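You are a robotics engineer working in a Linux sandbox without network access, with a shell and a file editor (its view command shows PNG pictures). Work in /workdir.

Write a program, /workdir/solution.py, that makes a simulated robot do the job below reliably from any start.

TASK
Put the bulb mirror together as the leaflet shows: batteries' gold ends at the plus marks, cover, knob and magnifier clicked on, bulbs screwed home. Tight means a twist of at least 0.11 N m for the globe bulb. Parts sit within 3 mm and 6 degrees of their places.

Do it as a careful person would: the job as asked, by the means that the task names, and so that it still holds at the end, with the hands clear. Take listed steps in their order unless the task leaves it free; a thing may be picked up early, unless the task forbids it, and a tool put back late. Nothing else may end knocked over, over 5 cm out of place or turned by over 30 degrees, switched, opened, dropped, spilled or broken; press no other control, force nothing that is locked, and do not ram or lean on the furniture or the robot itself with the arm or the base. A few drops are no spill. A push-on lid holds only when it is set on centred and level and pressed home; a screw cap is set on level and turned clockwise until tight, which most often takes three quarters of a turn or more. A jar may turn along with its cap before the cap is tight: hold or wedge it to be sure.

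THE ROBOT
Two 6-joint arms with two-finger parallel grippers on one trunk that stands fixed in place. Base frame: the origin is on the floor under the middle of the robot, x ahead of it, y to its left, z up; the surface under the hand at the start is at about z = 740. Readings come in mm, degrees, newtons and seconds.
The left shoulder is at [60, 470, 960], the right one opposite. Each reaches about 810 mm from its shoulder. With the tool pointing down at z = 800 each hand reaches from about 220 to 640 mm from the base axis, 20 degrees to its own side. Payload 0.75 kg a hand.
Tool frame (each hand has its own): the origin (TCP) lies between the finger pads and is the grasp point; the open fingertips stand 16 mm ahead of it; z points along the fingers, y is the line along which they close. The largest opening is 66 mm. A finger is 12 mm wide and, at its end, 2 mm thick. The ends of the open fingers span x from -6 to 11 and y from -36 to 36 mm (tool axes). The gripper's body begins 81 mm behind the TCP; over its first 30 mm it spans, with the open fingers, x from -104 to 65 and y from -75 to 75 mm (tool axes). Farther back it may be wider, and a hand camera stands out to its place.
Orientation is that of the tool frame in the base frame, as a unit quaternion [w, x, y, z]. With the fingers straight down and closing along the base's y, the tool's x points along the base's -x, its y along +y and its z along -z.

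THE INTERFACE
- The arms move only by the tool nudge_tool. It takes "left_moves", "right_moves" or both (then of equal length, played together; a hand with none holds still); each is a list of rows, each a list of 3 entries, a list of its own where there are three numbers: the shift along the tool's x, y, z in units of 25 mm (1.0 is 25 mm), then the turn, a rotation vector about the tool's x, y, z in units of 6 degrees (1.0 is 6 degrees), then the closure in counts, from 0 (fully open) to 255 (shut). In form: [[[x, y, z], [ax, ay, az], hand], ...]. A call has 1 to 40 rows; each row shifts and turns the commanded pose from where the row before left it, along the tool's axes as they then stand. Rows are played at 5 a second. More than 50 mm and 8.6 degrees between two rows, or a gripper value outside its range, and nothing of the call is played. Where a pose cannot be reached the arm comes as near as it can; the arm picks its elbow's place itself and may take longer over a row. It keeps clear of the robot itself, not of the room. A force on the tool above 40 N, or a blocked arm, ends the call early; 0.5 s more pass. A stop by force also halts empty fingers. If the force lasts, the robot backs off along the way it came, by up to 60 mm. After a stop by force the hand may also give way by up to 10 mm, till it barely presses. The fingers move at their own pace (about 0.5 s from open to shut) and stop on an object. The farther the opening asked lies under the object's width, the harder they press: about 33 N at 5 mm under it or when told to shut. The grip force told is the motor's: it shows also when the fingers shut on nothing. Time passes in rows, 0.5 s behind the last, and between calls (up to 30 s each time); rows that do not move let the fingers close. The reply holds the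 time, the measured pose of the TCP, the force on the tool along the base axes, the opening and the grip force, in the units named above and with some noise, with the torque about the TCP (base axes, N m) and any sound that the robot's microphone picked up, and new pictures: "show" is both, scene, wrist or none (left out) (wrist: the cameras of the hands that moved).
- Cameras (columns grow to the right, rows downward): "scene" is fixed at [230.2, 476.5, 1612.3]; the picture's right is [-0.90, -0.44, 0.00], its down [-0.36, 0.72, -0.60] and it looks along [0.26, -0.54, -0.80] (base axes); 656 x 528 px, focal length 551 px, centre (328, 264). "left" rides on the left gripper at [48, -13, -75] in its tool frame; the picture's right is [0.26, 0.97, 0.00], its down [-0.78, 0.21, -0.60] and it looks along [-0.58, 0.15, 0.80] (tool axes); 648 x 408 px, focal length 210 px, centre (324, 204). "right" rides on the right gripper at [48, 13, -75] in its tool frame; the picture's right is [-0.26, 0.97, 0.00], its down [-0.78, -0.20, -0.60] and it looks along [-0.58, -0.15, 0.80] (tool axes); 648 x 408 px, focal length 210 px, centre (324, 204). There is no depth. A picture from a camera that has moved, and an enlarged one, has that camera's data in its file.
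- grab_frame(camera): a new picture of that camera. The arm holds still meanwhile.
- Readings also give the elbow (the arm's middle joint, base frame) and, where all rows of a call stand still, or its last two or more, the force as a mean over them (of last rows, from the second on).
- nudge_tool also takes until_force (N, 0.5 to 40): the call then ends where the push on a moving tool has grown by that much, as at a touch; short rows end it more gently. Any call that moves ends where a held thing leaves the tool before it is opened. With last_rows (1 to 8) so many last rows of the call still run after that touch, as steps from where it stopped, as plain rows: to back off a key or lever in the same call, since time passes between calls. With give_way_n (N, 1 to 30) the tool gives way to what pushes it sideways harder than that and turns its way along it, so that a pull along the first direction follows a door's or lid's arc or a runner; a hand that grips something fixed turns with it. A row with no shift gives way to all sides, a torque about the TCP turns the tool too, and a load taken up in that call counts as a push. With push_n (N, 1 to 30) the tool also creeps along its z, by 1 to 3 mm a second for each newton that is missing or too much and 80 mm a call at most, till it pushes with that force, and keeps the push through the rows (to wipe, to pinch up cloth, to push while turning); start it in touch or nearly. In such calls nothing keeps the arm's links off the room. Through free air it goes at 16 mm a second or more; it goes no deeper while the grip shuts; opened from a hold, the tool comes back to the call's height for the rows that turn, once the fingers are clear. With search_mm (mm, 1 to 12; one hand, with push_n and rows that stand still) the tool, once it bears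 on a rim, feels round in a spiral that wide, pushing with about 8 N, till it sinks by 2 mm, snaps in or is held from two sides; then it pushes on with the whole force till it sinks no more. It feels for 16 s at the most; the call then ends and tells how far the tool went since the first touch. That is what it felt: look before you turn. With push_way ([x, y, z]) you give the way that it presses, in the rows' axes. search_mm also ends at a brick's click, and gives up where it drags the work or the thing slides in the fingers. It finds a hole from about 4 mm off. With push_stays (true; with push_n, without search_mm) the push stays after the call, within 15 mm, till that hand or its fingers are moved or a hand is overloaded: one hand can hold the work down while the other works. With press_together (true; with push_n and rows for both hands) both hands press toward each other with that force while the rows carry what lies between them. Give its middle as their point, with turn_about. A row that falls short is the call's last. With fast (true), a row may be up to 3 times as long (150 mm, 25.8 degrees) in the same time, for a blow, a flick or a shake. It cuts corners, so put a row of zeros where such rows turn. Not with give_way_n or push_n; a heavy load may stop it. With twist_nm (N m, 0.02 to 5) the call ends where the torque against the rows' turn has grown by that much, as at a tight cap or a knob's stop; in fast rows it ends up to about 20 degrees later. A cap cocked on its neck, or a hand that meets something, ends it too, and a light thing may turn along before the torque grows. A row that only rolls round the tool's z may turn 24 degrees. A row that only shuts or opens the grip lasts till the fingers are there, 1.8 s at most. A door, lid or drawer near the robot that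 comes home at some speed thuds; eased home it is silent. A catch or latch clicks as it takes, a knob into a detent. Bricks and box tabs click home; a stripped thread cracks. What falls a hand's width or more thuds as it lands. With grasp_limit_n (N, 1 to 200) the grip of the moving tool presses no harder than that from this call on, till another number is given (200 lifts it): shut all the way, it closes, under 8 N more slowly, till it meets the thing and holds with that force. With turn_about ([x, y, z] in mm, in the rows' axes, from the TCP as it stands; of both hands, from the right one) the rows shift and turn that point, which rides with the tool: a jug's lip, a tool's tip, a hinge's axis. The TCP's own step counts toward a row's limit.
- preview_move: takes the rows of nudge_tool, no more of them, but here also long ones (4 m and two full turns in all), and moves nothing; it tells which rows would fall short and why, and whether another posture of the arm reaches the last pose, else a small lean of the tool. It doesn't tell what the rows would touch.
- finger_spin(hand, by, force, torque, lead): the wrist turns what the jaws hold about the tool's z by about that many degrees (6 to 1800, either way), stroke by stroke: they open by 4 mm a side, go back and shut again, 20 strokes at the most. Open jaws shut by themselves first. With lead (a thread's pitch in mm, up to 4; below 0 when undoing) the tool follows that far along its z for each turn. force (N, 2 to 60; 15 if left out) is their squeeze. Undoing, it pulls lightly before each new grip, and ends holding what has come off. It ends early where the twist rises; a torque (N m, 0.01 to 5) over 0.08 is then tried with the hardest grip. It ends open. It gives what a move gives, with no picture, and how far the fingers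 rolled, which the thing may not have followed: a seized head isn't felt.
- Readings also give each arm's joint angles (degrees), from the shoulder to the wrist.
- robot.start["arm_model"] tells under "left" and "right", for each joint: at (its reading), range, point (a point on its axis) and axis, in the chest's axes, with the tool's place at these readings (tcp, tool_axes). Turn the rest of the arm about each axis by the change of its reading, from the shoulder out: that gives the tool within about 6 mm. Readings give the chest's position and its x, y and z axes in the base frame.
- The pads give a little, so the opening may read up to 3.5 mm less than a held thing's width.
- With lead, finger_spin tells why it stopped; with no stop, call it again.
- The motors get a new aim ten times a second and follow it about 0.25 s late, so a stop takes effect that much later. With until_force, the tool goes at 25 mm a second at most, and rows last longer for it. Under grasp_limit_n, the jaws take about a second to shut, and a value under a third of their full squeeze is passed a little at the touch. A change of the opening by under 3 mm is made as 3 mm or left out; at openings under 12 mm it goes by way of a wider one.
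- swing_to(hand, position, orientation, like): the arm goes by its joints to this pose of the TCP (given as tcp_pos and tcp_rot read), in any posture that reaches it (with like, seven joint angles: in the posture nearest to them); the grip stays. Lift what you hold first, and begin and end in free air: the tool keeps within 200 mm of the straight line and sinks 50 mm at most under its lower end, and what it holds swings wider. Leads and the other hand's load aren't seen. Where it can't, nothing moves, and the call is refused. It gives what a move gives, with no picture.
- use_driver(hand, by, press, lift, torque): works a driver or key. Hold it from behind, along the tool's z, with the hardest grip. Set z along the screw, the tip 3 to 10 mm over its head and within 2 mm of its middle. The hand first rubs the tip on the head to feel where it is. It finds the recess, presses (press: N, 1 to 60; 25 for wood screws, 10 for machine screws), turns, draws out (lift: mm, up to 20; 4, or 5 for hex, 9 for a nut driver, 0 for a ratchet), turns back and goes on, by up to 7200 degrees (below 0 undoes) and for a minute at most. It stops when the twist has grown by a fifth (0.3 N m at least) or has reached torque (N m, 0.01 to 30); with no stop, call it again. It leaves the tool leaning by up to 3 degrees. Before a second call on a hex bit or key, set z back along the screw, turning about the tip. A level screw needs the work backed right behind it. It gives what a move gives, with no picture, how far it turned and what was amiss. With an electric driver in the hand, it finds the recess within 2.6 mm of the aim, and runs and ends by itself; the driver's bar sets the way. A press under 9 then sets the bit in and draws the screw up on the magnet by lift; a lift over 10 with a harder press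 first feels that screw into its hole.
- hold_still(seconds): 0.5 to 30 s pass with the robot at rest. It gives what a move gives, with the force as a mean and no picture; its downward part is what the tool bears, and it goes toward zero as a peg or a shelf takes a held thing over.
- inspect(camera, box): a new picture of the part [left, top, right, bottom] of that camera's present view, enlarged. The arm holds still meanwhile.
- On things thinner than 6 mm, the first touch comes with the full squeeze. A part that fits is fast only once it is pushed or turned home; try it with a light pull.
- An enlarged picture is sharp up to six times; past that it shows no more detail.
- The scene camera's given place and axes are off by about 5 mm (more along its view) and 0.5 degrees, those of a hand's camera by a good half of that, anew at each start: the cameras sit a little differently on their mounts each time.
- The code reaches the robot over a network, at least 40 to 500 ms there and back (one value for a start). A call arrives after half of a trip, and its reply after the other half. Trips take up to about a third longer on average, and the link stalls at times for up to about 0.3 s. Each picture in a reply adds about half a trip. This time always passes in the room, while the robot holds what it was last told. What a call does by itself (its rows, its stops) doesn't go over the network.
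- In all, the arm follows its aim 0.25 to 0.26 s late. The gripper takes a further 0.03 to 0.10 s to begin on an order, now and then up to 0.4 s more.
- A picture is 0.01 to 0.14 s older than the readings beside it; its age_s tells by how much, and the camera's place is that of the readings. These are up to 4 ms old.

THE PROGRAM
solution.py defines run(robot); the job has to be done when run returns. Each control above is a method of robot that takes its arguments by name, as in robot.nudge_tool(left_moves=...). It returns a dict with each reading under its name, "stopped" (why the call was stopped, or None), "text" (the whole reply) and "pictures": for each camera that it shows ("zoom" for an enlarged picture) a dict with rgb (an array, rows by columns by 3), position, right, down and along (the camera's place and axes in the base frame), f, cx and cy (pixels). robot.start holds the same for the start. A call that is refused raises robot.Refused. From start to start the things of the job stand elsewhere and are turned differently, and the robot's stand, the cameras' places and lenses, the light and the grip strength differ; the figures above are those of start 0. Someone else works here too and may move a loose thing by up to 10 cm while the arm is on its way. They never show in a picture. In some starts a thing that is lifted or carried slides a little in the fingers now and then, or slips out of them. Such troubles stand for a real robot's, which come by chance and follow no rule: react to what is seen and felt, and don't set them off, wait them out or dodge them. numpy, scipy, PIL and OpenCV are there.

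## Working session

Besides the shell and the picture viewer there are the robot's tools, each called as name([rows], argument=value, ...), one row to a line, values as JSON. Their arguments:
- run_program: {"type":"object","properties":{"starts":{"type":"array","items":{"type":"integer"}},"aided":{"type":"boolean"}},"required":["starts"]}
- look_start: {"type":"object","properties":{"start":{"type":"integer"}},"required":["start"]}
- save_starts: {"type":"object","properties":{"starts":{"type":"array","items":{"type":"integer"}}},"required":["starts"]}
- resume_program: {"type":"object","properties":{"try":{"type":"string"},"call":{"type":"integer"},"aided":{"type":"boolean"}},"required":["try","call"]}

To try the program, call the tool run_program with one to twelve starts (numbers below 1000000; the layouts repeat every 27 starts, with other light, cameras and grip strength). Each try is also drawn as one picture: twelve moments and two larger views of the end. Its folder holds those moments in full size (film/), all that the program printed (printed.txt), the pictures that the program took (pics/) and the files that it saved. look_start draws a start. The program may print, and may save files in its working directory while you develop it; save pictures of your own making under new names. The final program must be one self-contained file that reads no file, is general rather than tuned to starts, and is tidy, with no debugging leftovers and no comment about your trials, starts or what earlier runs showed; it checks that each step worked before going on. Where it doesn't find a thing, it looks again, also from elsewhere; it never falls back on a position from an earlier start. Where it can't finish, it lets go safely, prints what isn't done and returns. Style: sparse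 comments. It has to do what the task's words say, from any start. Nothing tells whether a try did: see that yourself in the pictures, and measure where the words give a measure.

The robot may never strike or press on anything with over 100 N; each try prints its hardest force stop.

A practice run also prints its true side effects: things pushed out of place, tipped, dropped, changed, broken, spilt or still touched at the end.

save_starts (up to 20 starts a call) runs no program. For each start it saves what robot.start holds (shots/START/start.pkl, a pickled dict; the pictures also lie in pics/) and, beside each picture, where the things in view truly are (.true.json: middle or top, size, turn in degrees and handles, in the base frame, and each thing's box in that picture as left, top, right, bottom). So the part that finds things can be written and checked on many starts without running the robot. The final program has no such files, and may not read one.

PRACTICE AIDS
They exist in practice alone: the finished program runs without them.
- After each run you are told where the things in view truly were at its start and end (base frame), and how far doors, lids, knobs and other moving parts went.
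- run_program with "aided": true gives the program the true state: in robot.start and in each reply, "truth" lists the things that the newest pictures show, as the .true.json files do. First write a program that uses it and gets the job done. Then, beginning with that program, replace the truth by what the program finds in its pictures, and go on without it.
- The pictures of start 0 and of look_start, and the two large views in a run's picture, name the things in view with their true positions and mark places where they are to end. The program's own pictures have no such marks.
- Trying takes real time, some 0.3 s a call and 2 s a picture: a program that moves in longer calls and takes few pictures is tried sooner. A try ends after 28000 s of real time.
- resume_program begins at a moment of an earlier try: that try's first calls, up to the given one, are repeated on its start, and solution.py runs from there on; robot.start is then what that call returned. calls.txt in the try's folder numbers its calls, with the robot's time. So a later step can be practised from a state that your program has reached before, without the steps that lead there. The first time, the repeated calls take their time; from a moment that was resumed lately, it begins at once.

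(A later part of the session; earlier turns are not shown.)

View /workdir/runs/042_start1027/film.png

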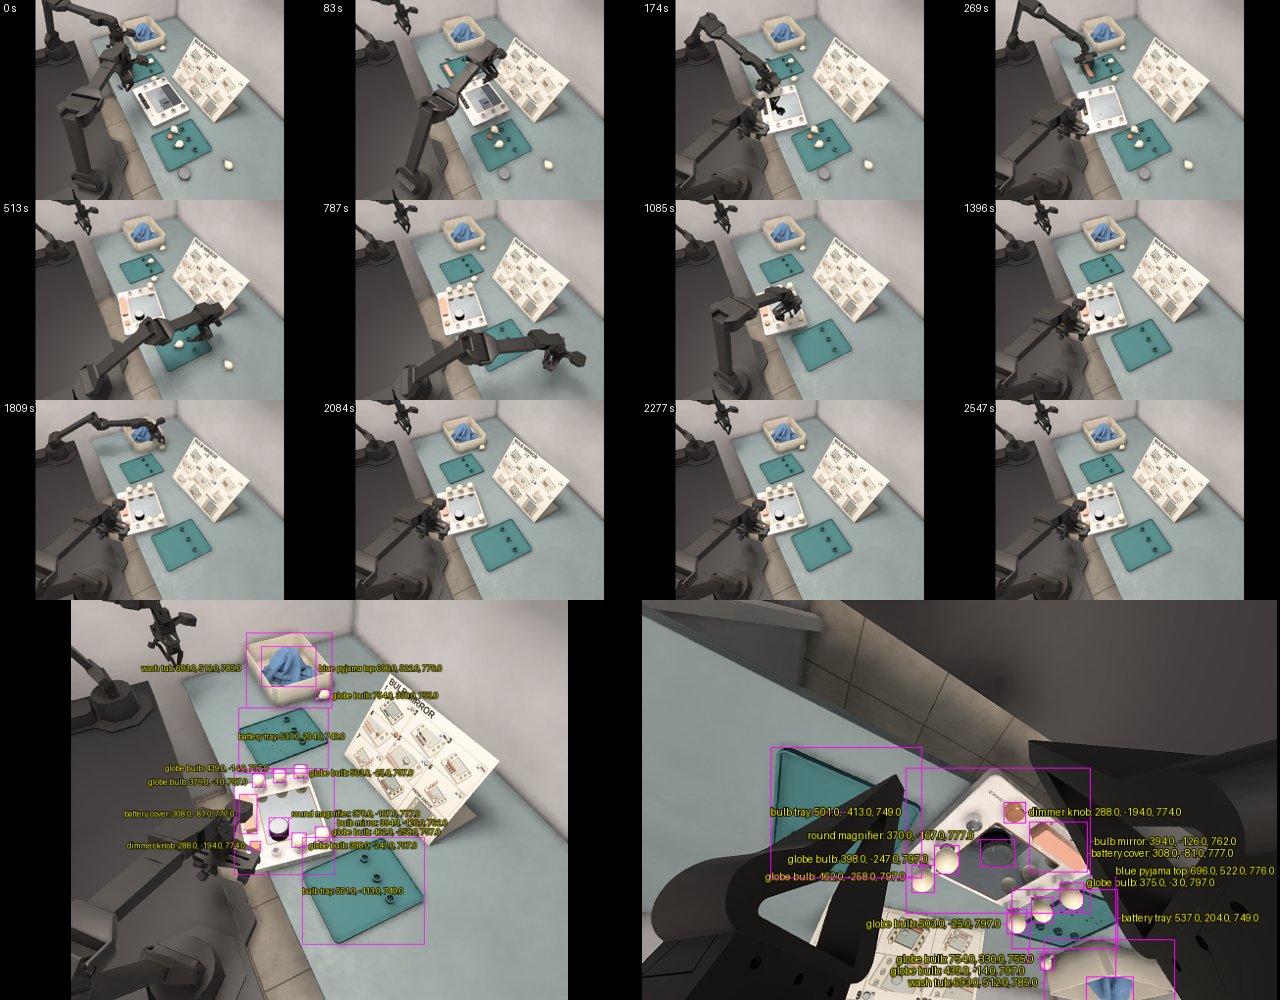

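```bash
cd /workdir; wc -l src/*.py | grep -v state0; cat src/h_job.py
```

```text
    82 src/a_geom.py
   287 src/b_view.py
   140 src/c_models.py
   201 src/c_parts.py
   259 src/d_arm.py
   136 src/dev.py
   159 src/e_rig.py
    26 src/exp.py
   213 src/f_bench.py
   332 src/g_plan.py
   497 src/h_job.py
  2333 total


# ---------------------------------------------------------------- the job

# How high over its seat a part passes clear, and how low it has to come to count as having entered.
CLEAR_AT = {BATTERY: 15, COVER: 20, KNOB: 11, MAGNIFIER: 11, BULB: 12}
ENTERED_AT = {BATTERY: 7, COVER: 6, KNOB: 5, MAGNIFIER: 5, BULB: 4}
# Where to aim, ahead and sideways, after so many misses.
HOPS = 1.7 * np.array([(0, 0, 0), (0, 0, 0), (1, 0, 0), (-1, 0, 0), (0, 1, 0), (0, -1, 0)])
# Pushes along the mirror that slide a battery's nub off its terminal, or the cover off the holder's base.
SHOVES = {BATTERY: [-EX], COVER: [EX, -EX, EY, -EY]}
THREAD_PITCH, LAST_ROLL = 2.8, 160
# The wrist's roll and the camera's distance for the looks at the mirror that calibrate an arm.
CALIBRATION_VIEWS = [(0, 290), (60, 220), (130, 220), (0, 195), (-60, 220), (-130, 220),
                     (-30, 250), (30, 250), (0, 270)]


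class Job:
    def __init__(self, robot):
        self.rig = Rig(robot)
        self.arms, self.bench = self.rig.arms, Bench(self.rig)
        self.planner = Planner(self.bench)
        self.parking = {arm: self.rig.parking_place(arm) for arm in self.arms}
        self.mirror_known, self.in_reach_for, self.worker = False, None, self.rig.right

    @property
    def mishaps(self):
        """What may go wrong in a step: a failed check, a refused call, or a picture that no fit makes sense of."""
        return Trouble, self.rig.robot.Refused, ValueError, cv2.error

    # moving and looking

    def park(self, arms):
        for arm in arms:
            if norm((self.parking[arm] - arm.frame)[:3, 3]) > 30:
                arm.travel(self.parking[arm], self.bench.relief())

    def move(self, arm, goal, **options):
        self.park([other for other in self.arms if other is not arm])
        self.worker = arm
        return arm.travel(goal, self.bench.relief(), **options)

    def look_from(self, arm, goal):
        return self.rig.look(arm, self.move(arm, goal, rest=2, show="wrist"))

    def look_at(self, arm, tool, away=80):
        """Looks from a little way back of a tool pose."""
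        frames = np.array([shift(0, 0, away * up) @ tool @ shift(0, 0, -away * back)
                           for back, up in ((0.85, 0.2), (0.6, 0.45), (0.3, 0.7), (0, 0.9), (0, 0.55))])
        cost = effort(arm, frames, self.bench.relief(), hand_skin(arm.width)) + 0.7 * np.arange(len(frames))
        return self.look_from(arm, frames[cost.argmin() if cost.min() < HOPELESS else -1])

    def look_over(self, arm, place, distance):
        """Looks at all that is round a place."""
        frames, fault = self.rig.viewpoints(arm, place * [1, 1, 0] + circle(110, MIRROR_TOP), distance)
        relief = self.bench.relief()
        fault += 9 * (relief.depths(frames, hand_skin(arm.width), relief.wide)[0] > -45)
        return self.look_from(arm, frames[fault.argmin()])

    def find_mirror(self):
        """Looks for the mirror anywhere on the table, from above and then from each hand."""
        rig = self.rig
        self.park([arm for arm in self.arms if not arm.load])
        for arm in (None, *([arm for arm in self.arms if arm.load] or self.arms)):
            view = self.look_from(arm, arm.pointing([400, arm.sign * 120, 1010], -EZ)) if arm else rig.overview()
            for guess, _ in sweep(view, mirror_probes(view), MIRROR_TOP, range(0, 360, 10))[:2]:
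                rig.expect_mirror(guess, 12)
                close = rig.look(arm) if arm else rig.zoom(None, apply(guess, box((-175, 175), (-140, 140), (0,))))
                close.hide_all(self.bench.fitted_pieces())
                if rig.fit_mirror(close, 0.66) is not None:
                    self.mirror_known, self.in_reach_for = True, None
                    return
        raise Trouble("the mirror was not found")

    def follow_mirror(self, view, least, doubts=(1.5, 12)):
        """Whether a view shows the mirror at or near its known place."""
        view.hide_all(self.bench.fitted_pieces(), 4)
        spread = self.rig.spread.copy()
        for doubt in doubts:
            self.rig.doubt_mirror(doubt)
            if self.rig.fit_mirror(view, least + 0.005 * doubt) is not None:
                return True
            self.rig.spread = spread.copy()
        return False

    def sight_mirror(self, arm, tool, away=65):
        """Measures the mirror from near a tool pose. Where glare spoils that, a wider view has to bear it out."""
        close = self.look_at(arm, tool, away)
        if self.follow_mirror(close, 0.65):
            return
        if not self.follow_mirror(self.look_over(arm, self.rig.mirror[:3, 3], 220), 0.6):
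            self.mirror_known = False
            raise Trouble("the mirror is not where it was")
        self.follow_mirror(self.look_at(arm, tool, away), 0.42, (0.5,))

    def calibrate(self, arm):
        rig, mounts, good = self.rig, [], 0
        for roll, distance in CALIBRATION_VIEWS:
            frames, fault = rig.viewpoints(arm, apply(rig.mirror, FRAME_EDGE[0][::4]), distance, roll, 20)
            places = frames[:, :3, 3] - rig.mirror[:3, 3]
            fault += 9 * ((places[:, 0] > 10) | (places[:, 2] < 80))
            reply = self.move(arm, frames[fault.argmin()], rest=2, show="wrist")
            mount, share = mount_by_fingers(arm, rig.hand_view(arm, reply["pictures"][arm.side], masked=False))
            if share > 0.6:
                mounts.append(step_of(inv(arm.given_mount) @ mount))
                arm.mount = arm.given_mount @ moved(np.median(mounts, axis=0))
            good += rig.fit_mirror(rig.look(arm, reply)) is not None
            if good == 6:
                break
        if good < 3 or not mounts:
            self.mirror_known = False
            raise Trouble(f"the {arm.side} hand's camera could not be calibrated")
        arm.calibrated = True

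    def loose(self, kind):
        return [part for part in self.bench.loose if part.kind is kind]

    def survey(self, kind=None):
        """Looks the table over: all of it, or till a part of this kind is found."""
        self.bench.sharpness[:] = 0
        for arm in sorted(self.arms, key=lambda arm: arm is not self.worker):
            arm.grip(OPENING)
            for _ in range(4):
                gain, frame = self.planner.lookout(arm)
                if gain < 0.03 or self.loose(kind):
                    break
                self.bench.observe(self.look_from(arm, frame), missed=kind)
        if not self.loose(kind):
            self.park(self.arms)
            self.bench.observe(self.rig.overview(), missed=kind)
        self.bench.chart()

    def search_round(self, arm, place):
        """Looks for loose parts round a place, on the mirror and beside it."""
        arm.lost_at = None
        arm.grip(OPENING)
        view = self.look_over(arm, place, 220)
        if self.bench.on_mirror(place, 100):
            self.follow_mirror(view, 0.65)
            self.bench.observe(view, on_mirror=True)
        self.bench.observe(view)

    def close_fit(self, arm, kind, guess, slack, hidden=()):
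        """Fits a part in an enlarged picture. Gives the fit and the view."""
        view = self.rig.zoom(arm, apply(guess, kind.hull + 9 * unit(kind.hull)))
        view.hide_all(hidden)
        near, sought = (kind.fit(view, guess, slack, start) for start in (guess, kind.seek(view, guess, slack)))
        return sought if sought.share > near.share + 0.06 else near, view

    def sight_part(self, arm, part, tool):
        """Measures a loose part from near a tool pose. Tells whether it points another way than it seemed to."""
        kind, bench, place, axis = part.kind, self.bench, part.place, part.pose[:3, 2]
        arm.grip(OPENING)
        bench.observe(self.look_at(arm, tool), bench.on_mirror(place))
        if part not in bench.loose or part.kind is not kind or norm(part.place - place) > 25:
            raise Trouble(f"the {kind.name} has been moved")
        others = bench.loose_pieces(but=[part])
        slack = perch_slack(kind) if bench.on_mirror(place) else rest_slack(kind, part.pose)
        fit, view = self.close_fit(arm, kind, part.pose, slack, others)
        if fit.share < 0.38:
            bench.loose.remove(part)
            raise Trouble(f"the {kind.name} is not where it was")
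        part.pose = find_cap(view, fit.pose) if kind is BULB and fit.pose[2, 2] < 0.9 else fit.pose
        return angle(axis, part.pose[:3, 2]) > 15

    def view_load(self, arm, turn, slip):
        """Measures how the part sits in the hand."""
        load, guess = arm.load, arm.frame @ arm.load.pose
        askew = turn if load.kind is BULB else 1.0
        axes = np.kron(np.eye(2), load.pose[:3, :3])
        slack = axes.T @ spread_of([askew, turn, askew, slip, 0.3, slip]) @ axes
        fit, view = self.close_fit(arm, load.kind, guess, slack)
        if fit.share > 0.5:
            load.pose = inv(view.tool) @ fit.pose
        if load.kind is BULB:
            frame, score = aim_cap(view, pose(guess[:3, :3], (view.tool @ load.pose)[:3, 3]))
            if score > 1.1:
                load.pose = inv(view.tool) @ frame

    # handling

    def come_down(self, arm, goal, point, clear):
        """Takes exact aim over the goal, and goes down from the clear height till the tool is held up."""
        for _ in range(3):
            self.move(arm, shift(0, 0, clear + 4 * STAGE) @ goal)
            if arm.descend(shift(0, 0, clear) @ goal, point) < 1.1:
                break
        arm.clicked = False
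        arm.descend(goal, point, aiming=False)

    def grab(self, arm, grasp, width):
        """Comes down round a thing and grips it."""
        opening = arm.width
        arm.go(shift(0, 0, 4 * STAGE) @ grasp)
        arm.descend(grasp)
        if (arm.frame - grasp)[2, 3] < 3.5:
            arm.grip(0, grasp_limit_n=200)
            if abs(arm.width - width) < 3.5:
                return
            arm.grip(opening)
        arm.rise(35)
        raise Trouble(f"the {arm.side} hand missed its grip")

    def pull_mirror(self, pull):
        """Slides the mirror over the table by one of its empty sockets."""
        arm, before = pull.arm, self.rig.mirror
        tools = inv(before) @ pull.tools
        arm.grip(gape(KNOB))
        self.sight_mirror(arm, before @ tools[0], 80)
        if norm((self.rig.mirror - before)[:3, 3]) > 10:
            return
        tools = self.rig.mirror @ tools
        self.move(arm, shift(0, 0, 25) @ tools[0])
        self.grab(arm, tools[0], 24)
        start, path = arm.frame, arm.joints_for(tools[1:])
        drag = 8 * unit((tools[-1] - tools[0])[:3, 3])
        ahead = np.array([min(1, n / 4) * arm.torques(q, (0, 0, 0), drag) / STIFFNESS for n, q in enumerate(path, 1)])
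        arm.follow(path, ahead)
        arm.relax()
        arm.grip(gape(KNOB))
        self.rig.expect_mirror(arm.frame @ inv(start) @ self.rig.mirror, 10)
        self.sight_mirror(arm, arm.frame, 80)

    def stroke_out(self, part, arm, tools):
        """Strokes a part with the shut fingers, so that it rolls or slides to where it can be gripped."""
        before = part.place
        if self.sight_part(arm, part, tools[0]):
            raise Trouble(f"the {part.kind.name} lies otherwise than it seemed")
        tools = shift(part.place - before) @ tools
        arm.grip(0)
        self.come_down(arm, tools[0], FINGERTIP, 10)
        arm.go(tools[1], pace=3, rest=2)
        arm.rise(30)
        self.bench.loose.remove(part)
        self.search_round(arm, part.place)

    def fetch(self, step, seat):
        kind, bench = seat.kind, self.bench
        if not self.loose(kind):
            self.survey(kind)
        for arm in self.arms:
            if not self.loose(kind):
                self.search_round(arm, self.rig.mirror[:3, 3])
        if not self.loose(kind):
            raise Trouble(f"no {kind.name} was found")
        cost, arm, part, grasp = self.planner.pickup(seat, self.loose(kind), self.arms)
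        stroke = cost > 8 and self.planner.stroke(part)
        hindered = cost > 11 and not bench.on_mirror(part.place) and (not stroke or part.gap_to(self.rig.mirror) < 40)
        pull = hindered and bench.wanted(BULB) and self.planner.pull_aside(step, seat, self.loose(kind), cost)
        if pull:
            return self.pull_mirror(pull)
        if stroke:
            return self.stroke_out(part, *stroke)
        if len(part.tried) > 3 or self.planner.stretch(part.place).min() > 760:
            bench.loose.remove(part)
            raise Trouble(f"the {kind.name} has to be found anew")
        if cost >= HOPELESS - 10:
            arm = self.planner.nearer_arm(part.place)
            way = leanings([heading(part.place - arm.shoulder)], np.array([35]))[0]
            part.tried.append(arm.pointing(part.place, way, CHANCE.uniform(-30, 30)))
            self.sight_part(arm, part, part.tried[-1])
            raise Trouble(f"the {kind.name} cannot be gripped as it seemed to lie")
        turned = self.sight_part(arm, part, grasp)
        true_cost, _, _, grasp = self.planner.pickup(seat, [part], [arm])
        part.tried.append(grasp)
        if true_cost > (8 if turned else max(cost, 6) + 5):
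            raise Trouble(f"the {kind.name} lies otherwise than it seemed")
        self.pick_up(arm, part, grasp)

    def pick_up(self, arm, part, grasp):
        kind, bench = part.kind, self.bench
        arm.grip(gape(kind))
        view = self.look_from(arm, shift(0, 0, 30) @ grasp)
        if bench.is_gone(part, view):
            bench.loose.remove(part)
            raise Trouble(f"the {kind.name} has been moved")
        held = inv(grasp) @ upright(part)
        self.grab(arm, self.planner.over_rims(part, grasp), kind.width)
        held[[0, 2], 3] = (inv(arm.frame) @ part.pose)[[0, 2], 3]
        bench.loose.remove(part)
        arm.load = Part(kind, held)
        arm.rise(35, rest=2)
        self.view_load(arm, 10 if kind is BULB or bench.on_mirror(part.place) else 3, 2)

    def lay_down(self, arm, tool):
        load = arm.load
        self.move(arm, shift(0, 0, 10) @ tool)
        arm.descend(tool, aiming=False)
        arm.let_go(gape(load.kind))
        self.bench.loose.append(Part(load.kind, arm.frame @ load.pose))
        arm.rise(35)

    def insert(self, arm, seat):
        """Sets the held part into its seat, or lays it down to be taken in a better way."""
        kind, load = seat.kind, arm.load

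        def plan():
            cost, frames = self.planner.fitting(arm, seat, load.pose[None], self.bench.relief())
            return cost[0] + len(load.tried), frames[0]

        cost, goal = plan()
        if cost > 5:
            other, spot = self.planner.laying(arm, seat)
            if other < cost or cost >= HOPELESS:
                return self.lay_down(arm, spot)
        self.sight_mirror(arm, goal)
        self.view_load(arm, 6, 2.5)
        cost, goal = plan()
        if cost >= HOPELESS:
            return
        shoves = [self.rig.mirror[:3, :3] @ way for way in SHOVES.get(kind, [])]
        bias = sum(shoves, np.zeros(3))
        goal = shift(about(EZ, heading(goal[:3, 1]) + 90) @ HOPS[seat.misses % len(HOPS)] - 0.6 * bias) @ goal
        point = apply(load.pose, BULB_TIP * (kind is BULB))

        def held_up():
            return arm.miss(goal, point)[2] > ENTERED_AT[kind] and not arm.clicked

        self.come_down(arm, goal, point, CLEAR_AT[kind])
        arm.bear(goal, point, 2 if kind is BULB else 5)
        for way in shoves:
            if not arm.clicked:
                arm.bear(goal, point, 5, 4.5 * way)
        if held_up():
            arm.bear(goal, point, 4 if kind is BULB else 9)
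        if held_up():
            load.tried.append(goal)
            seat.misses += 1
            arm.rise(25)
            raise Trouble(f"{seat.name} did not enter")
        if kind is not BULB and not arm.clicked:
            arm.bear(goal, point, 13, 5 * bias)
        arm.relax()
        arm.let_go(kind.width + 10)
        seat.filled, seat.arm, seat.tool, seat.presses = True, arm, inv(self.rig.mirror) @ goal, 0
        arm.rise(25)
        seat.clicked = arm.clicked and kind is not BULB

    def inspect_seat(self, arm, seat, tool):
        """The pose of the part in this seat, against its right one. One that is askew or gone is loose again."""
        arm.grip(OPENING)
        self.sight_mirror(arm, tool)
        kind, place = seat.kind, self.rig.mirror @ seat.pose
        if kind is BULB:
            others = self.bench.fitted_pieces(but=[seat])
            fit, _ = self.close_fit(arm, kind, shift(0, 0, LOOSE_FIT / 2) @ place, (3, 3, 2, 1.5, 1.5, 4), others)
        else:
            fit, _ = self.close_fit(arm, kind, shift(0, 0, 0 if seat.clicked else 2) @ place, perch_slack(kind))
        miss = inv(place) @ fit.pose
        aside = norm(miss[:2, 3])
        askew = aside > 5 if kind is BULB else aside > 3 or angle(miss[:3, 2], EZ) > 7 or seat.presses > 1
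        if not seat.clicked and (fit.share < 0.4 or askew):
            seat.filled, seat.misses = False, seat.misses + 1
            if fit.share < 0.4:
                arm.lost_at = place[:3, 3]
            else:
                self.bench.loose.append(Part(kind, fit.pose, blur=0.1))
            raise Trouble(f"{seat.name} does not sit right")
        return miss

    def press_home(self, seat):
        """Presses on the part with the shut fingers, harder and harder, till it clicks."""
        arm, kind = seat.arm, seat.kind
        if not seat.clicked:
            top = self.rig.mirror @ seat.pose @ shift(0, 0, kind.hull[:, 2].max())
            tool = pose((self.rig.mirror @ seat.tool)[:3, :3], top[:3, 3]) @ shift(-FINGERTIP)
            arm.grip(0)
            self.come_down(arm, tool, FINGERTIP, 8)
            for force in (10, 16, 21, 25, 29, 33):
                done = arm.clicked or arm.bear(tool, FINGERTIP, force, rest=1)["stopped"]
                if done or norm(arm.read("wrist_force")) > 33:
                    break
            arm.rise(25)
            seat.clicked, seat.presses = arm.clicked, seat.presses + 1
        self.inspect_seat(arm, seat, self.rig.mirror @ seat.tool)
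        if not seat.clicked:
            raise Trouble(f"{seat.name} did not click")
        seat.done = True

    def screw_home(self, seat, arm, way):
        """Rolls the bulb down with a light grip, stroke by stroke, and tightens it."""
        centre = self.planner.entry(seat)[:3, 3]

        def tool(roll):
            return arm.pointing(centre, way, roll) @ shift(0, 0, -8)

        def easy_roll(rolls, span):
            # With the closing line in the plane of the tool's lean, the pads neither tip the bulb nor add a twist.
            return max(rolls, key=lambda roll: abs(tool(roll + span / 2)[2, 1]) - abs(roll - arm.q[5]) / 4000)

        def take(roll, force):
            arm.renew_aim()
            arm.roll(roll - arm.q[5], rest=1)
            fit, _ = self.close_fit(arm, BULB, shift(centre), (1, 1, 1, 4, 4, 2), self.bench.fitted_pieces(but=[seat]))
            if fit.share > 0.6:
                centre[:] = fit.pose[:3, 3]
            if arm.descend(tool(roll)) > 1.5:
                arm.descend(tool(roll))
            arm.grip(0, grasp_limit_n=force)
            if abs(arm.width - BULB.width) > 3.5:
                raise Trouble(f"{seat.name} could not be gripped")

        def tighten():
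            take(easy_roll(range(-140, 111, 10), 36), 20)
            stop = arm.roll(36, pace=4, rest=3, twist_nm=0.33)["stopped"]
            tight = "torque" in stop if stop else -arm.read("wrist_torque") @ arm.frame[:3, 2] > 0.22
            arm.grip(48)
            return tight

        height = np.clip(self.inspect_seat(arm, seat, tool(-60))[2, 3], 0, LOOSE_FIT)
        centre[:] = apply(self.rig.mirror @ seat.pose, height * EZ)
        first = easy_roll(range(-150, -89, 5), 60)
        arm.grip(48)
        self.move(arm, shift(0, 0, 6) @ tool(first))
        for _ in range(8):
            take(first, 9)
            pace = 24 if height > 2.5 else 14
            stop = arm.roll(LAST_ROLL - first, pace, twist_nm=0.07 + 0.1 * norm(way[:2]))["stopped"]
            sunk = THREAD_PITCH * (arm.q[5] - first) / 360
            height, centre[2] = height - sunk, centre[2] - sunk
            arm.grip(48)
            if (stop or height < -1) and tighten():
                seat.done = self.inspect_seat(arm, seat, tool(np.clip(arm.q[5], -90, 90)))[2, 3] < 3.5
                break
        if not seat.done:
            raise Trouble(f"{seat.name} did not screw home")

    # the order of work

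    def advance(self, step):
        """Does the next thing that this step needs."""
        if not self.mirror_known:
            return self.find_mirror()
        for arm in self.arms:
            if not arm.calibrated:
                return self.calibrate(arm)
        if not self.bench.charted:
            return self.survey()
        seat = max((seat for seat in step if not seat.done),
                   key=lambda seat: (seat.filled, self.planner.stretch(self.planner.entry(seat)[:3, 3]).min()))
        for arm in self.arms:
            if arm.load:
                return self.insert(arm, seat)
            if arm.lost_at is not None:
                return self.search_round(arm, arm.lost_at)
        pull = self.in_reach_for is not step and self.planner.pull_into_reach(step)
        if pull:
            return self.pull_mirror(pull)
        screwing = seat.kind is BULB and self.planner.screwing(seat)
        if screwing is None:
            self.in_reach_for = None
            raise Trouble(f"{seat.name} is out of reach")
        self.in_reach_for = step
        if not seat.filled:
            return self.fetch(step, seat)
        return self.screw_home(seat, *screwing) if screwing else self.press_home(seat)

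    def complete(self, step):
        troubles = 0
        for _ in range(45 + 25 * len(step)):
            if all(seat.done for seat in step) or troubles > 16 + 6 * len(step):
                break
            try:
                self.advance(step)
            except self.mishaps as trouble:
                print(f"{trouble}; trying again")
                troubles += 1
                self.free_hands()
        return all(seat.done for seat in step)

    def free_hands(self):
        for arm in self.arms:
            if arm.closure == 255 and not arm.load:
                arm.grip(arm.width + 12)

    def withdraw(self):
        for arm in sorted(self.arms, key=lambda arm: arm is not self.worker):
            for _ in range(3):
                try:
                    if arm.load:
                        self.lay_down(arm, self.planner.laying(arm)[1])
                    self.park([arm])
                    break
                except self.mishaps as trouble:
                    print(trouble)

    def work(self):
        for step in self.bench.steps:
            if not self.complete(step):
                break
        self.withdraw()
        left = [seat.name for seat in self.bench.seats if not seat.done]
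        print("Not done: " + ", ".join(left) if left else "The bulb mirror is put together.")


def run(robot):
    Job(robot).work()
```

```bash
cd /workdir && cat src/g_plan.py
```

```text
# ---------------------------------------------------------------- planning

DOWN = np.diag([-1.0, 1, -1])
FINGERTIP = np.array([2.9, 0, 16.7])
LOOSE_FIT = 9.0  # a bulb stands this much higher before it is screwed in
HOPELESS = 99.0
Pull = namedtuple("Pull", "arm tools end")


def holds(kind, leans, flip=0):
    """The part's poses in the tool's frame, with the tool leaning about its closing line."""
    leans = np.asarray(leans, float)
    places = np.tile(kind.contact, leans.shape + (1,))
    if kind is not BULB:
        tip = FINGERTIP[2] - kind.contact[2] - 4 * abs(np.sin(np.radians(leans)))
        places[..., 2] = FINGERTIP[2] - tip / np.cos(np.radians(leans))
    return pose((about(EZ, flip) @ DOWN @ about(EY, leans)).swapaxes(-1, -2), places)


ROUND = pose(about(EZ, np.arange(0, 360, 10)))
# The poses of a part that look alike, and the ways to hold it.
TWINS = {BATTERY: pose(about(EX, [0, -8, 8, -16, 16])), COVER: ROUND[::18], KNOB: ROUND, MAGNIFIER: ROUND, BULB: ROUND}
HOLDS = {BATTERY: np.vstack([holds(BATTERY, range(-40, 41, 5), flip) for flip in (0, 180)]),
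         COVER: holds(COVER, range(-44, 45, 4)), KNOB: holds(KNOB, range(-44, 13, 4)),
         MAGNIFIER: holds(MAGNIFIER, range(-44, 13, 4)),
         BULB: np.vstack([holds(BULB, range(-124, 125, 8 if skew else 4)) @ pose(about(EX, skew))
                          for skew in (0, -18, 18, -36, 36, -50, 50)])}


def gape(kind):
    return min(kind.width + 17, 1.8 * kind.width, OPENING)


def leanings(bearings, tilts):
    """Ways down that lean toward each of these bearings by each of these angles."""
    return (about(EZ, bearings)[:, None] @ about(EY, -tilts) @ -EZ).reshape(-1, 3)


def effort(arm, frames, relief, hand):
    """How awkward each tool pose is: stretched, leaning or close to things."""
    q = arm.joints_for(frames)
    room = np.minimum(leeway(q), leeway(arm.joints_for(shift(0, 0, 40) @ frames)) + 4)
    tilt = angle(frames[..., :3, 2], -EZ)
    cost = 2 * ramp(room, 12, 0) ** 2 + 2.5 * ramp(q[..., 2], 120, 163) ** 2 + (tilt / 45) ** 2 + (q[..., 5] / 300) ** 2
    cost += 2 * ramp(-arm.sign * q[..., 0], 66, 80)  # the arm comes close to the trunk
    usable = room > 0
    cost = np.where(usable, cost, HOPELESS)
    if usable.any():
        close, near, wide = relief.depths(frames[usable], hand, relief.close, relief.near, relief.wide)
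        cost[usable] += 8 * ramp(close, -1, 5) + 1.5 * ramp(near, -2, 4) + 0.7 * ramp(wide, -2, 8)
        cost[usable] += HOPELESS * (close > 6)
    return cost


def best_grasps(arm, kind, frame, ways, relief, opening, shunned=(), most_bank=0.5):
    """For each way of holding a part at this pose, the least effort and its tool pose."""
    frames = frame @ TWINS[kind][:, None] @ inv(ways)
    bank = abs(frames[..., 2, 1])
    usable = (bank < most_bank) & (frames[..., 2, 2] < -0.4)
    cost = np.full(bank.shape, HOPELESS)
    if usable.any():
        hand = hand_skin(opening, (opening + kind.width) / 2, kind.width + 2)
        cost[usable] = effort(arm, frames[usable], relief, hand) + (bank[usable] / 0.3) ** 2
    cost += 5 * ramp(abs(ways[:, 1, 2]), 0.62, 0.76)  # a finger comes close to a bulb's neck
    for grasp in shunned:
        cost += 2 * ramp(np.einsum("...ij,ij", frames[..., :3, :3], grasp[:3, :3]), 2.5, 3)
    twin, each = cost.argmin(0), np.arange(len(ways))
    return cost[twin, each], frames[twin, each]


def strokes(part):
    """Poses that the shut fingers could roll or shove a part to, each with tracks for their tips, the surest first."""
    frame, hull = upright(part), part.kind.hull
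    if part.kind is BULB:
        apex = apply(frame, -62 * EZ)
        for degrees in (-35, 35):
            after = pose(about(EZ, degrees), apex) @ shift(-apex) @ frame
            way = unit(after[:3, 3] - part.place)
            yield after, [np.outer([-run_up, run_up + 3], way) + np.outer([height, 16], EZ)
                          for run_up, height in ((19, 10), (14, 13), (11, 15), (8, 16))]
        return
    for side, far in ((EY, 16), (-EY, 16), (EX, 28), (-EX, 28)):
        way, back, top = frame[:3, :3] @ side, (hull @ side).min(), hull[:, 2].max()
        yield shift(far * way) @ frame, [np.outer([back - gap, back + far], way) + (top - depth) * EZ
                                         for gap, depth in ((4, 4), (1, 3), (-2, 2.5))]


def slide(places, pins, pulls, steps=16):
    """The mirror's way, as x, y and turn, when it is pulled by a pin at these offsets from its middle."""
    way = [places]
    for _ in range(steps):
        turn = np.degrees(np.cross(pins, pulls / steps)[:, 2] / (127 ** 2 + (pins ** 2).sum(1)))
        turned = np.einsum("nij,nj->ni", about(EZ, turn), pins)
        way.append(way[-1] + pulls / steps + pins - turned + np.outer(turn, EZ))
        pins = turned
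    return np.stack(way, 1)


def mirror_poses(places):
    return pose(about(EZ, places[..., 2]), places * [1, 1, 0] + MIRROR_TOP * EZ)


class Planner:
    def __init__(self, bench):
        self.bench, self.rig = bench, bench.rig

    def entry(self, seat):
        return shift(0, 0, LOOSE_FIT * (seat.kind is BULB)) @ self.rig.mirror @ seat.pose

    def fitting(self, arm, seat, ways, relief):
        cost, frames = best_grasps(arm, seat.kind, self.entry(seat), ways, relief, seat.kind.width + 10)
        if seat.kind is BULB:  # the camera has to see the cap, and the socket from above
            cost = cost + 20 * ramp(-ways[:, 0, 2], 0.42, 0.25) + 4 * ramp(-ways[:, 2, 2], 0.72, 0.45)
        return cost, frames

    def free_spots(self, kind, relief, count=80):
        """Poses in which a part could be laid on the bare table."""
        places = CHANCE.uniform([self.bench.edge, -640, TABLE], [620, 500, TABLE], (20000, 3))
        turns = about(EZ, CHANCE.uniform(0, 360, len(places))) @ about(EY, (LYING + 3) * (kind is BULB))
        spots = pose(turns, places + kind.rest * EZ)
        points = apply(spots, kind.hull[::len(kind.hull) // 36])
        room = self.clearance(relief)[Relief.under(points)].min(1)
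        safe = (room > 12) & (points[..., 0].min(1) > self.bench.edge + (40 if kind is BULB else 12))
        stretch = self.stretch(places)
        handy = np.exp(-np.maximum(stretch.max(0) - 560, 0) / 45) + 0.01 * ramp(stretch.min(0), 560, 450)
        odds = safe * ramp(room, 8, 30) * handy
        return CHANCE.choice(spots, count, p=odds / odds.sum())

    @staticmethod
    def clearance(relief):
        return FINE * cv2.distanceTransform((relief.close < TABLE + 2).astype("u1"), cv2.DIST_L2, 5)

    def stretch(self, points):
        return np.array([norm((points - arm.shoulder)[..., :2], axis=-1) for arm in self.rig.arms])

    def nearer_arm(self, place):
        return self.rig.arms[self.stretch(place).argmin()]

    def relays(self, seat, relief):
        """Spots on the table, the effort of reaching each by arm and hold, and the effort from there to the seat."""
        kind, spots = seat.kind, self.free_spots(seat.kind, relief)
        reach = {arm: np.array([best_grasps(arm, kind, spot, HOLDS[kind], relief, gape(kind), most_bank=0.2)[0]
                                for spot in spots]) for arm in self.rig.arms}
        onward = [(reach[arm] + self.fitting(arm, seat, HOLDS[kind], relief)[0]).min(1) for arm in reach]
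        return spots, reach, np.min(onward, axis=0) + 1.5

    def pickup(self, seat, parts, arms, relay_above=6):
        """The least effort for filling this seat, with its arm, part and grasp. The part may be laid down between."""
        kind, relief = seat.kind, self.bench.relief(but=[part for part in parts if self.bench.on_mirror(part.place)])
        onward = {arm: self.fitting(arm, seat, HOLDS[kind], relief)[0] for arm in arms}
        later = [self.entry(other)[:3, 3] for step in self.bench.steps if seat not in step
                 for other in step if other.kind is kind and not other.filled]
        grasps = []
        for part in parts:
            around = self.bench.relief(but=[part])
            for arm in arms:
                cost, frames = best_grasps(arm, kind, upright(part), HOLDS[kind], around, gape(kind), part.tried)
                cost -= 6 * self.bench.on_mirror(part.place)  # it is in the way there
                if later:  # better left for the other row
                    here, there = norm(part.place - [self.entry(seat)[:3, 3], np.mean(later, axis=0)], axis=1)
                    cost += 3 * ramp(here - there, -100, 200)
                grasps.append((part, arm, cost, frames))
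        if min((cost + onward[arm]).min() for _, arm, cost, _ in grasps) > relay_above:
            _, reach, rest = self.relays(seat, relief)
            onward = {arm: np.minimum(onward[arm], (reach[arm] + rest[:, None]).min(0)) for arm in arms}
        part, arm, cost, frames = min(grasps, key=lambda entry: (entry[2] + onward[entry[1]]).min())
        cost = cost + onward[arm]
        return cost.min(), arm, part, frames[cost.argmin()]

    def over_rims(self, part, grasp):
        """The grasp, a little shallower on a tall part where the closing fingertips would catch on something low."""
        relief, points = self.bench.relief(but=[part]), hand_skin(gape(part.kind), part.kind.width + 8, part.kind.width)
        depth = relief.depths(grasp[None], points[points[:, 2] > 10], relief.near)[0][0]
        return shift(0, 0, np.clip(depth + 2, 0, 3.5) * (part.kind is not BATTERY)) @ grasp

    def stroke(self, part):
        """The arm, and the tool's first and last pose, for stroking a part that is hard to grip to a better place."""
        kind, relief, arm = part.kind, self.bench.relief(but=[part]), self.nearer_arm(part.place)

        def grip_cost(frame):
            return best_grasps(arm, kind, frame, HOLDS[kind], relief, gape(kind), part.tried)[0].min()

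        present, best, choice = grip_cost(upright(part)), HOPELESS, None
        lean = angle(part.pose[:3, 2], EZ)
        # A bulb that stands in a ring won't roll, and one with its cap on a rim may roll anywhere.
        bearable = 12 if kind is not BULB else np.inf if lean < 30 else 7.5 if lean < LYING + 8 else 25
        if present < bearable:
            return None
        ways = leanings(heading(part.place - arm.shoulder) + np.arange(-45, 46, 6), np.arange(0, 66, 4))
        turns = np.vstack([arm.pointing(part.place, ways, roll)[:, :3, :3] for roll in range(-160, 161, 12)])
        for after, tracks in strokes(part):
            later, clash = grip_cost(after), relief.depths(after[None], kind.hull[::7], relief.close)[0][0]
            if later > present - 2 or clash > (8 if kind is BULB else 4):
                continue
            for risk, track in enumerate(tracks):
                frames = pose(turns[:, None], part.place + track) @ shift(-FINGERTIP)
                cost = effort(arm, frames, relief, hand_skin(0)).max(1) + later + 1.3 * risk
                cost += norm(after[:3, 3] - part.place) / 3
                if cost.min() < best:
                    best, choice = cost.min(), (arm, frames[cost.argmin()])
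        return choice

    def laying(self, arm, seat=None):
        """Where to lay the held part down: the effort, with all that follows till it is seated, and the tool pose."""
        kind, relief = arm.load.kind, self.bench.relief()
        spots, _, rest = self.relays(seat, relief) if seat else (self.free_spots(kind, relief), None, 0)
        costs, frames = zip(*[best_grasps(arm, kind, spot, arm.load.pose[None], relief, gape(kind)) for spot in spots])
        costs = np.ravel(costs) + np.minimum(rest, 50)
        return costs.min(), frames[costs.argmin()][0]

    def screwing(self, seat):
        """The arm and the way of the tool's z for turning a bulb, or None."""
        centre, relief, choices = self.entry(seat)[:3, 3] - 4 * EZ, self.bench.relief(but=[seat]), []
        for arm in self.rig.arms:
            ways = leanings(heading(centre - arm.shoulder) + np.array([0, -25, 25]), np.arange(0, 29, 2))
            frames = np.stack([arm.pointing(centre, ways, roll) for roll in range(-120, 121, 30)]) @ shift(0, 0, -8)
            cost = effort(arm, frames, relief, hand_skin(46)).max(0) + (angle(ways, -EZ) / 14) ** 2
            choices.append((cost.min(), arm, ways[cost.argmin()]))
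        cost, arm, way = min(choices, key=lambda choice: choice[0])
        return (arm, way) if cost < HOPELESS else None

    def discomfort(self, places, step):
        """How far the open seats would be from the shoulders with the mirror at these places."""
        frames, total = mirror_poses(places), 0
        for seat in self.bench.seats:
            if not seat.done:
                points = apply(frames, seat.pose[None, :3, 3])[:, 0]
                cost = (np.maximum(self.stretch(points) - (565 if seat.kind is BULB else 530), 0) / 65) ** 2
                parts = np.array([part.place for part in self.bench.loose if part.kind is seat.kind])
                if seat.kind is not BULB and len(parts):
                    cost += 2.2 * ramp(self.stretch(parts), 600, 700).mean(1)[:, None]
                cost = cost.min(0)
                total += (1.0 if seat in step else 0.45) * (cost + 4 * np.maximum(cost - 1.7, 0))
        return total

    def lane(self):
        """How far each place is from what the mirror must not touch."""
        return self.clearance(self.bench.relief(but=self.bench.loose, mirror=False))

    def pulls(self, place, count, clearance):
        """Random pulls at the free sockets that the arms can make. The mirror brushes nothing but loose parts."""
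        sockets = [seat.pose[:3, 3] + BULB_TIP for seat in self.bench.seats if seat.kind is BULB and not seat.filled]
        mirror = mirror_poses(place)
        pins = apply(mirror, CHANCE.choice(sockets, count)) + KNOB.rest * EZ
        sides = (self.stretch(pins) + CHANCE.normal(0, 40, (2, count))).argmin(0)
        outward = (pins - np.array([arm.shoulder for arm in self.rig.arms])[sides]) * [1, 1, 0]
        leans = np.degrees(np.arcsin(ramp(norm(outward, axis=1) + CHANCE.uniform(0, 35, count), 555, 755)))
        spins = heading(outward) + CHANCE.uniform(-1, 1, count) * np.where(leans > 10, 30, 80)
        grasps = pose(about(EZ, spins), pins) @ inv(holds(KNOB, -np.minimum(leans, 52)))
        pulls = about(EZ, spins + CHANCE.uniform(-22, 22, count)) @ EY * CHANCE.uniform(-230, 230, (count, 1))
        ways = slide(np.tile(place, (count, 1)), (pins - mirror[:3, 3]) * [1, 1, 0], pulls)
        frames = mirror_poses(ways)
        tools = frames @ (inv(mirror) @ grasps)[:, None]
        room = np.choose(sides, [leeway(arm.joints_for(tools[:, ::4])).min(1) for arm in self.rig.arms])
        rims = apply(frames, BODY_EDGE[0][::3])
        gaps, overhang = clearance[Relief.under(rims)].min(2), self.bench.edge - rims[..., 0].min(2)
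        good = (room > 3) & (gaps >= np.clip(gaps[:, :1] - 2, 0, 12)).all(1)
        good &= abs((unit(pulls) * tools[:, -1, :3, 1]).sum(1)) > 0.92  # a socket slips out of a sideways pull
        good &= (overhang <= np.maximum(overhang[:, :1], 45)).all(1)
        good &= (ways[..., 0] >= min(place[0], self.bench.edge + 105)).all(1)
        cost = 0.9 + norm(pulls, axis=1) / 600 + (leans / 60) ** 2
        cost += 0.4 * ramp(overhang[:, -1], 10, 55) + 0.5 * ramp(gaps[:, -1], 20, 5)
        for part in self.bench.loose:
            apart = part.gap_to(frames[good, ::2])
            shove = np.minimum(apart[:, 0], 10) - apart.min(1)
            cost[good] += 19 / part.kind.rest * ramp(apart[:, -1], 40, 5) + np.maximum(shove / 10, 0) ** 2
            good[good] = shove < 22
        return sides[good], tools[good], ways[good, -1], cost[good]

    def first_pulls(self, step):
        """Pulls that can be made now, best first: their cost, that with the discomfort after them, and the pull."""
        relief, table = self.bench.relief(), self.bench.relief(mirror=False)
        sides, tools, ends, costs = self.pulls(self.rig.state[Rig.MIRROR], 3000, self.lane())
        if not len(ends):
            return []
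        points = hand_skin(gape(KNOB))
        clear = relief.depths(tools[:, 0], points, relief.near)[0] < 0
        clear &= (table.depths(tools[:, ::4], points, table.wide)[0] < -8).all(1)
        totals = costs + self.discomfort(ends, step)
        return [(costs[n], totals[n], Pull(self.rig.arms[sides[n]], tools[n], ends[n]))
                for n in np.argsort(totals) if clear[n]]

    def pull_into_reach(self, step):
        """The first of up to two pulls that bring the seats well into reach, if that is worth it."""
        best, choice = self.discomfort(self.rig.state[None, Rig.MIRROR], step)[0], None
        if best < 1.5 or not self.bench.wanted(BULB):
            return None
        ranked, clearance = self.first_pulls(step), self.lane()
        for cost, total, pull in ranked[:15] + ranked[15::max(1, len(ranked) // 25)]:
            _, _, further, more = self.pulls(pull.end, 300, clearance)
            total = min([total, *(cost + more + self.discomfort(further, step))]) + 0.03 * (total - ranked[0][1])
            if total < best:
                best, choice = total, pull
        return choice

    def pull_aside(self, step, seat, parts, present):
        """A pull after which this seat is clearly easier to fill, or a part that can't be gripped has more room."""
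        def crowding(place):
            return ramp(max(part.gap_to(mirror_poses(place)) for part in parts), 50, 10)

        ranked, place = self.first_pulls(step), self.rig.state[Rig.MIRROR].copy()
        roomy = sorted(ranked, key=lambda entry: entry[1] + 10 * crowding(entry[2].end))
        best, choice = min(present, 30 + 20 * crowding(place)) - 3, None
        for cost, total, pull in ranked[:len(ranked) // 2:max(1, len(ranked) // 24)] + roomy[:4]:
            self.rig.state[Rig.MIRROR] = pull.end
            later = min(self.pickup(seat, parts, self.rig.arms, 9)[0], 30 + 20 * crowding(pull.end))
            total = later + 0.7 * cost + 0.3 * total
            if total < best:
                best, choice = total, pull
        self.rig.state[Rig.MIRROR] = place
        return choice

    def lookout(self, arm):
        """The pose from which the hand's camera would show most of what is not yet well seen, and that gain."""
        view, count = self.rig.blank_view(arm), 150
        places = CHANCE.uniform([300, -100, 940], [500, 480, 1040], (count, 3)) * [1, arm.sign, 1]
        frames = arm.pointing(places, unit(CHANCE.normal(0, 0.15, (count, 3)) - EZ), CHANCE.uniform(-120, 120, count))
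        frames = frames[leeway(arm.joints_for(frames)) > 3]
        cells, known = GROUND[::4, ::4], self.bench.sharpness[::4, ::4]
        weight = np.where(WORKPLACE[::4, ::4], 1, 0.3) * (self.stretch(cells).min(0) < 800) * (cells[..., 0] > 280)
        gains = []
        for frame in frames:
            view.frame = frame @ arm.mount
            sharper = np.maximum(np.minimum(Bench.sharpness_in(view, cells), 0.45) - known, 0)
            gains.append(np.average(sharper, weights=weight) / 0.45)
        return max(gains), frames[np.argmax(gains)]


def upright(part):
    return part.pose if part.kind is BULB else pose(swing(part.pose[:3, 2], EZ) @ part.pose[:3, :3], part.place)
```

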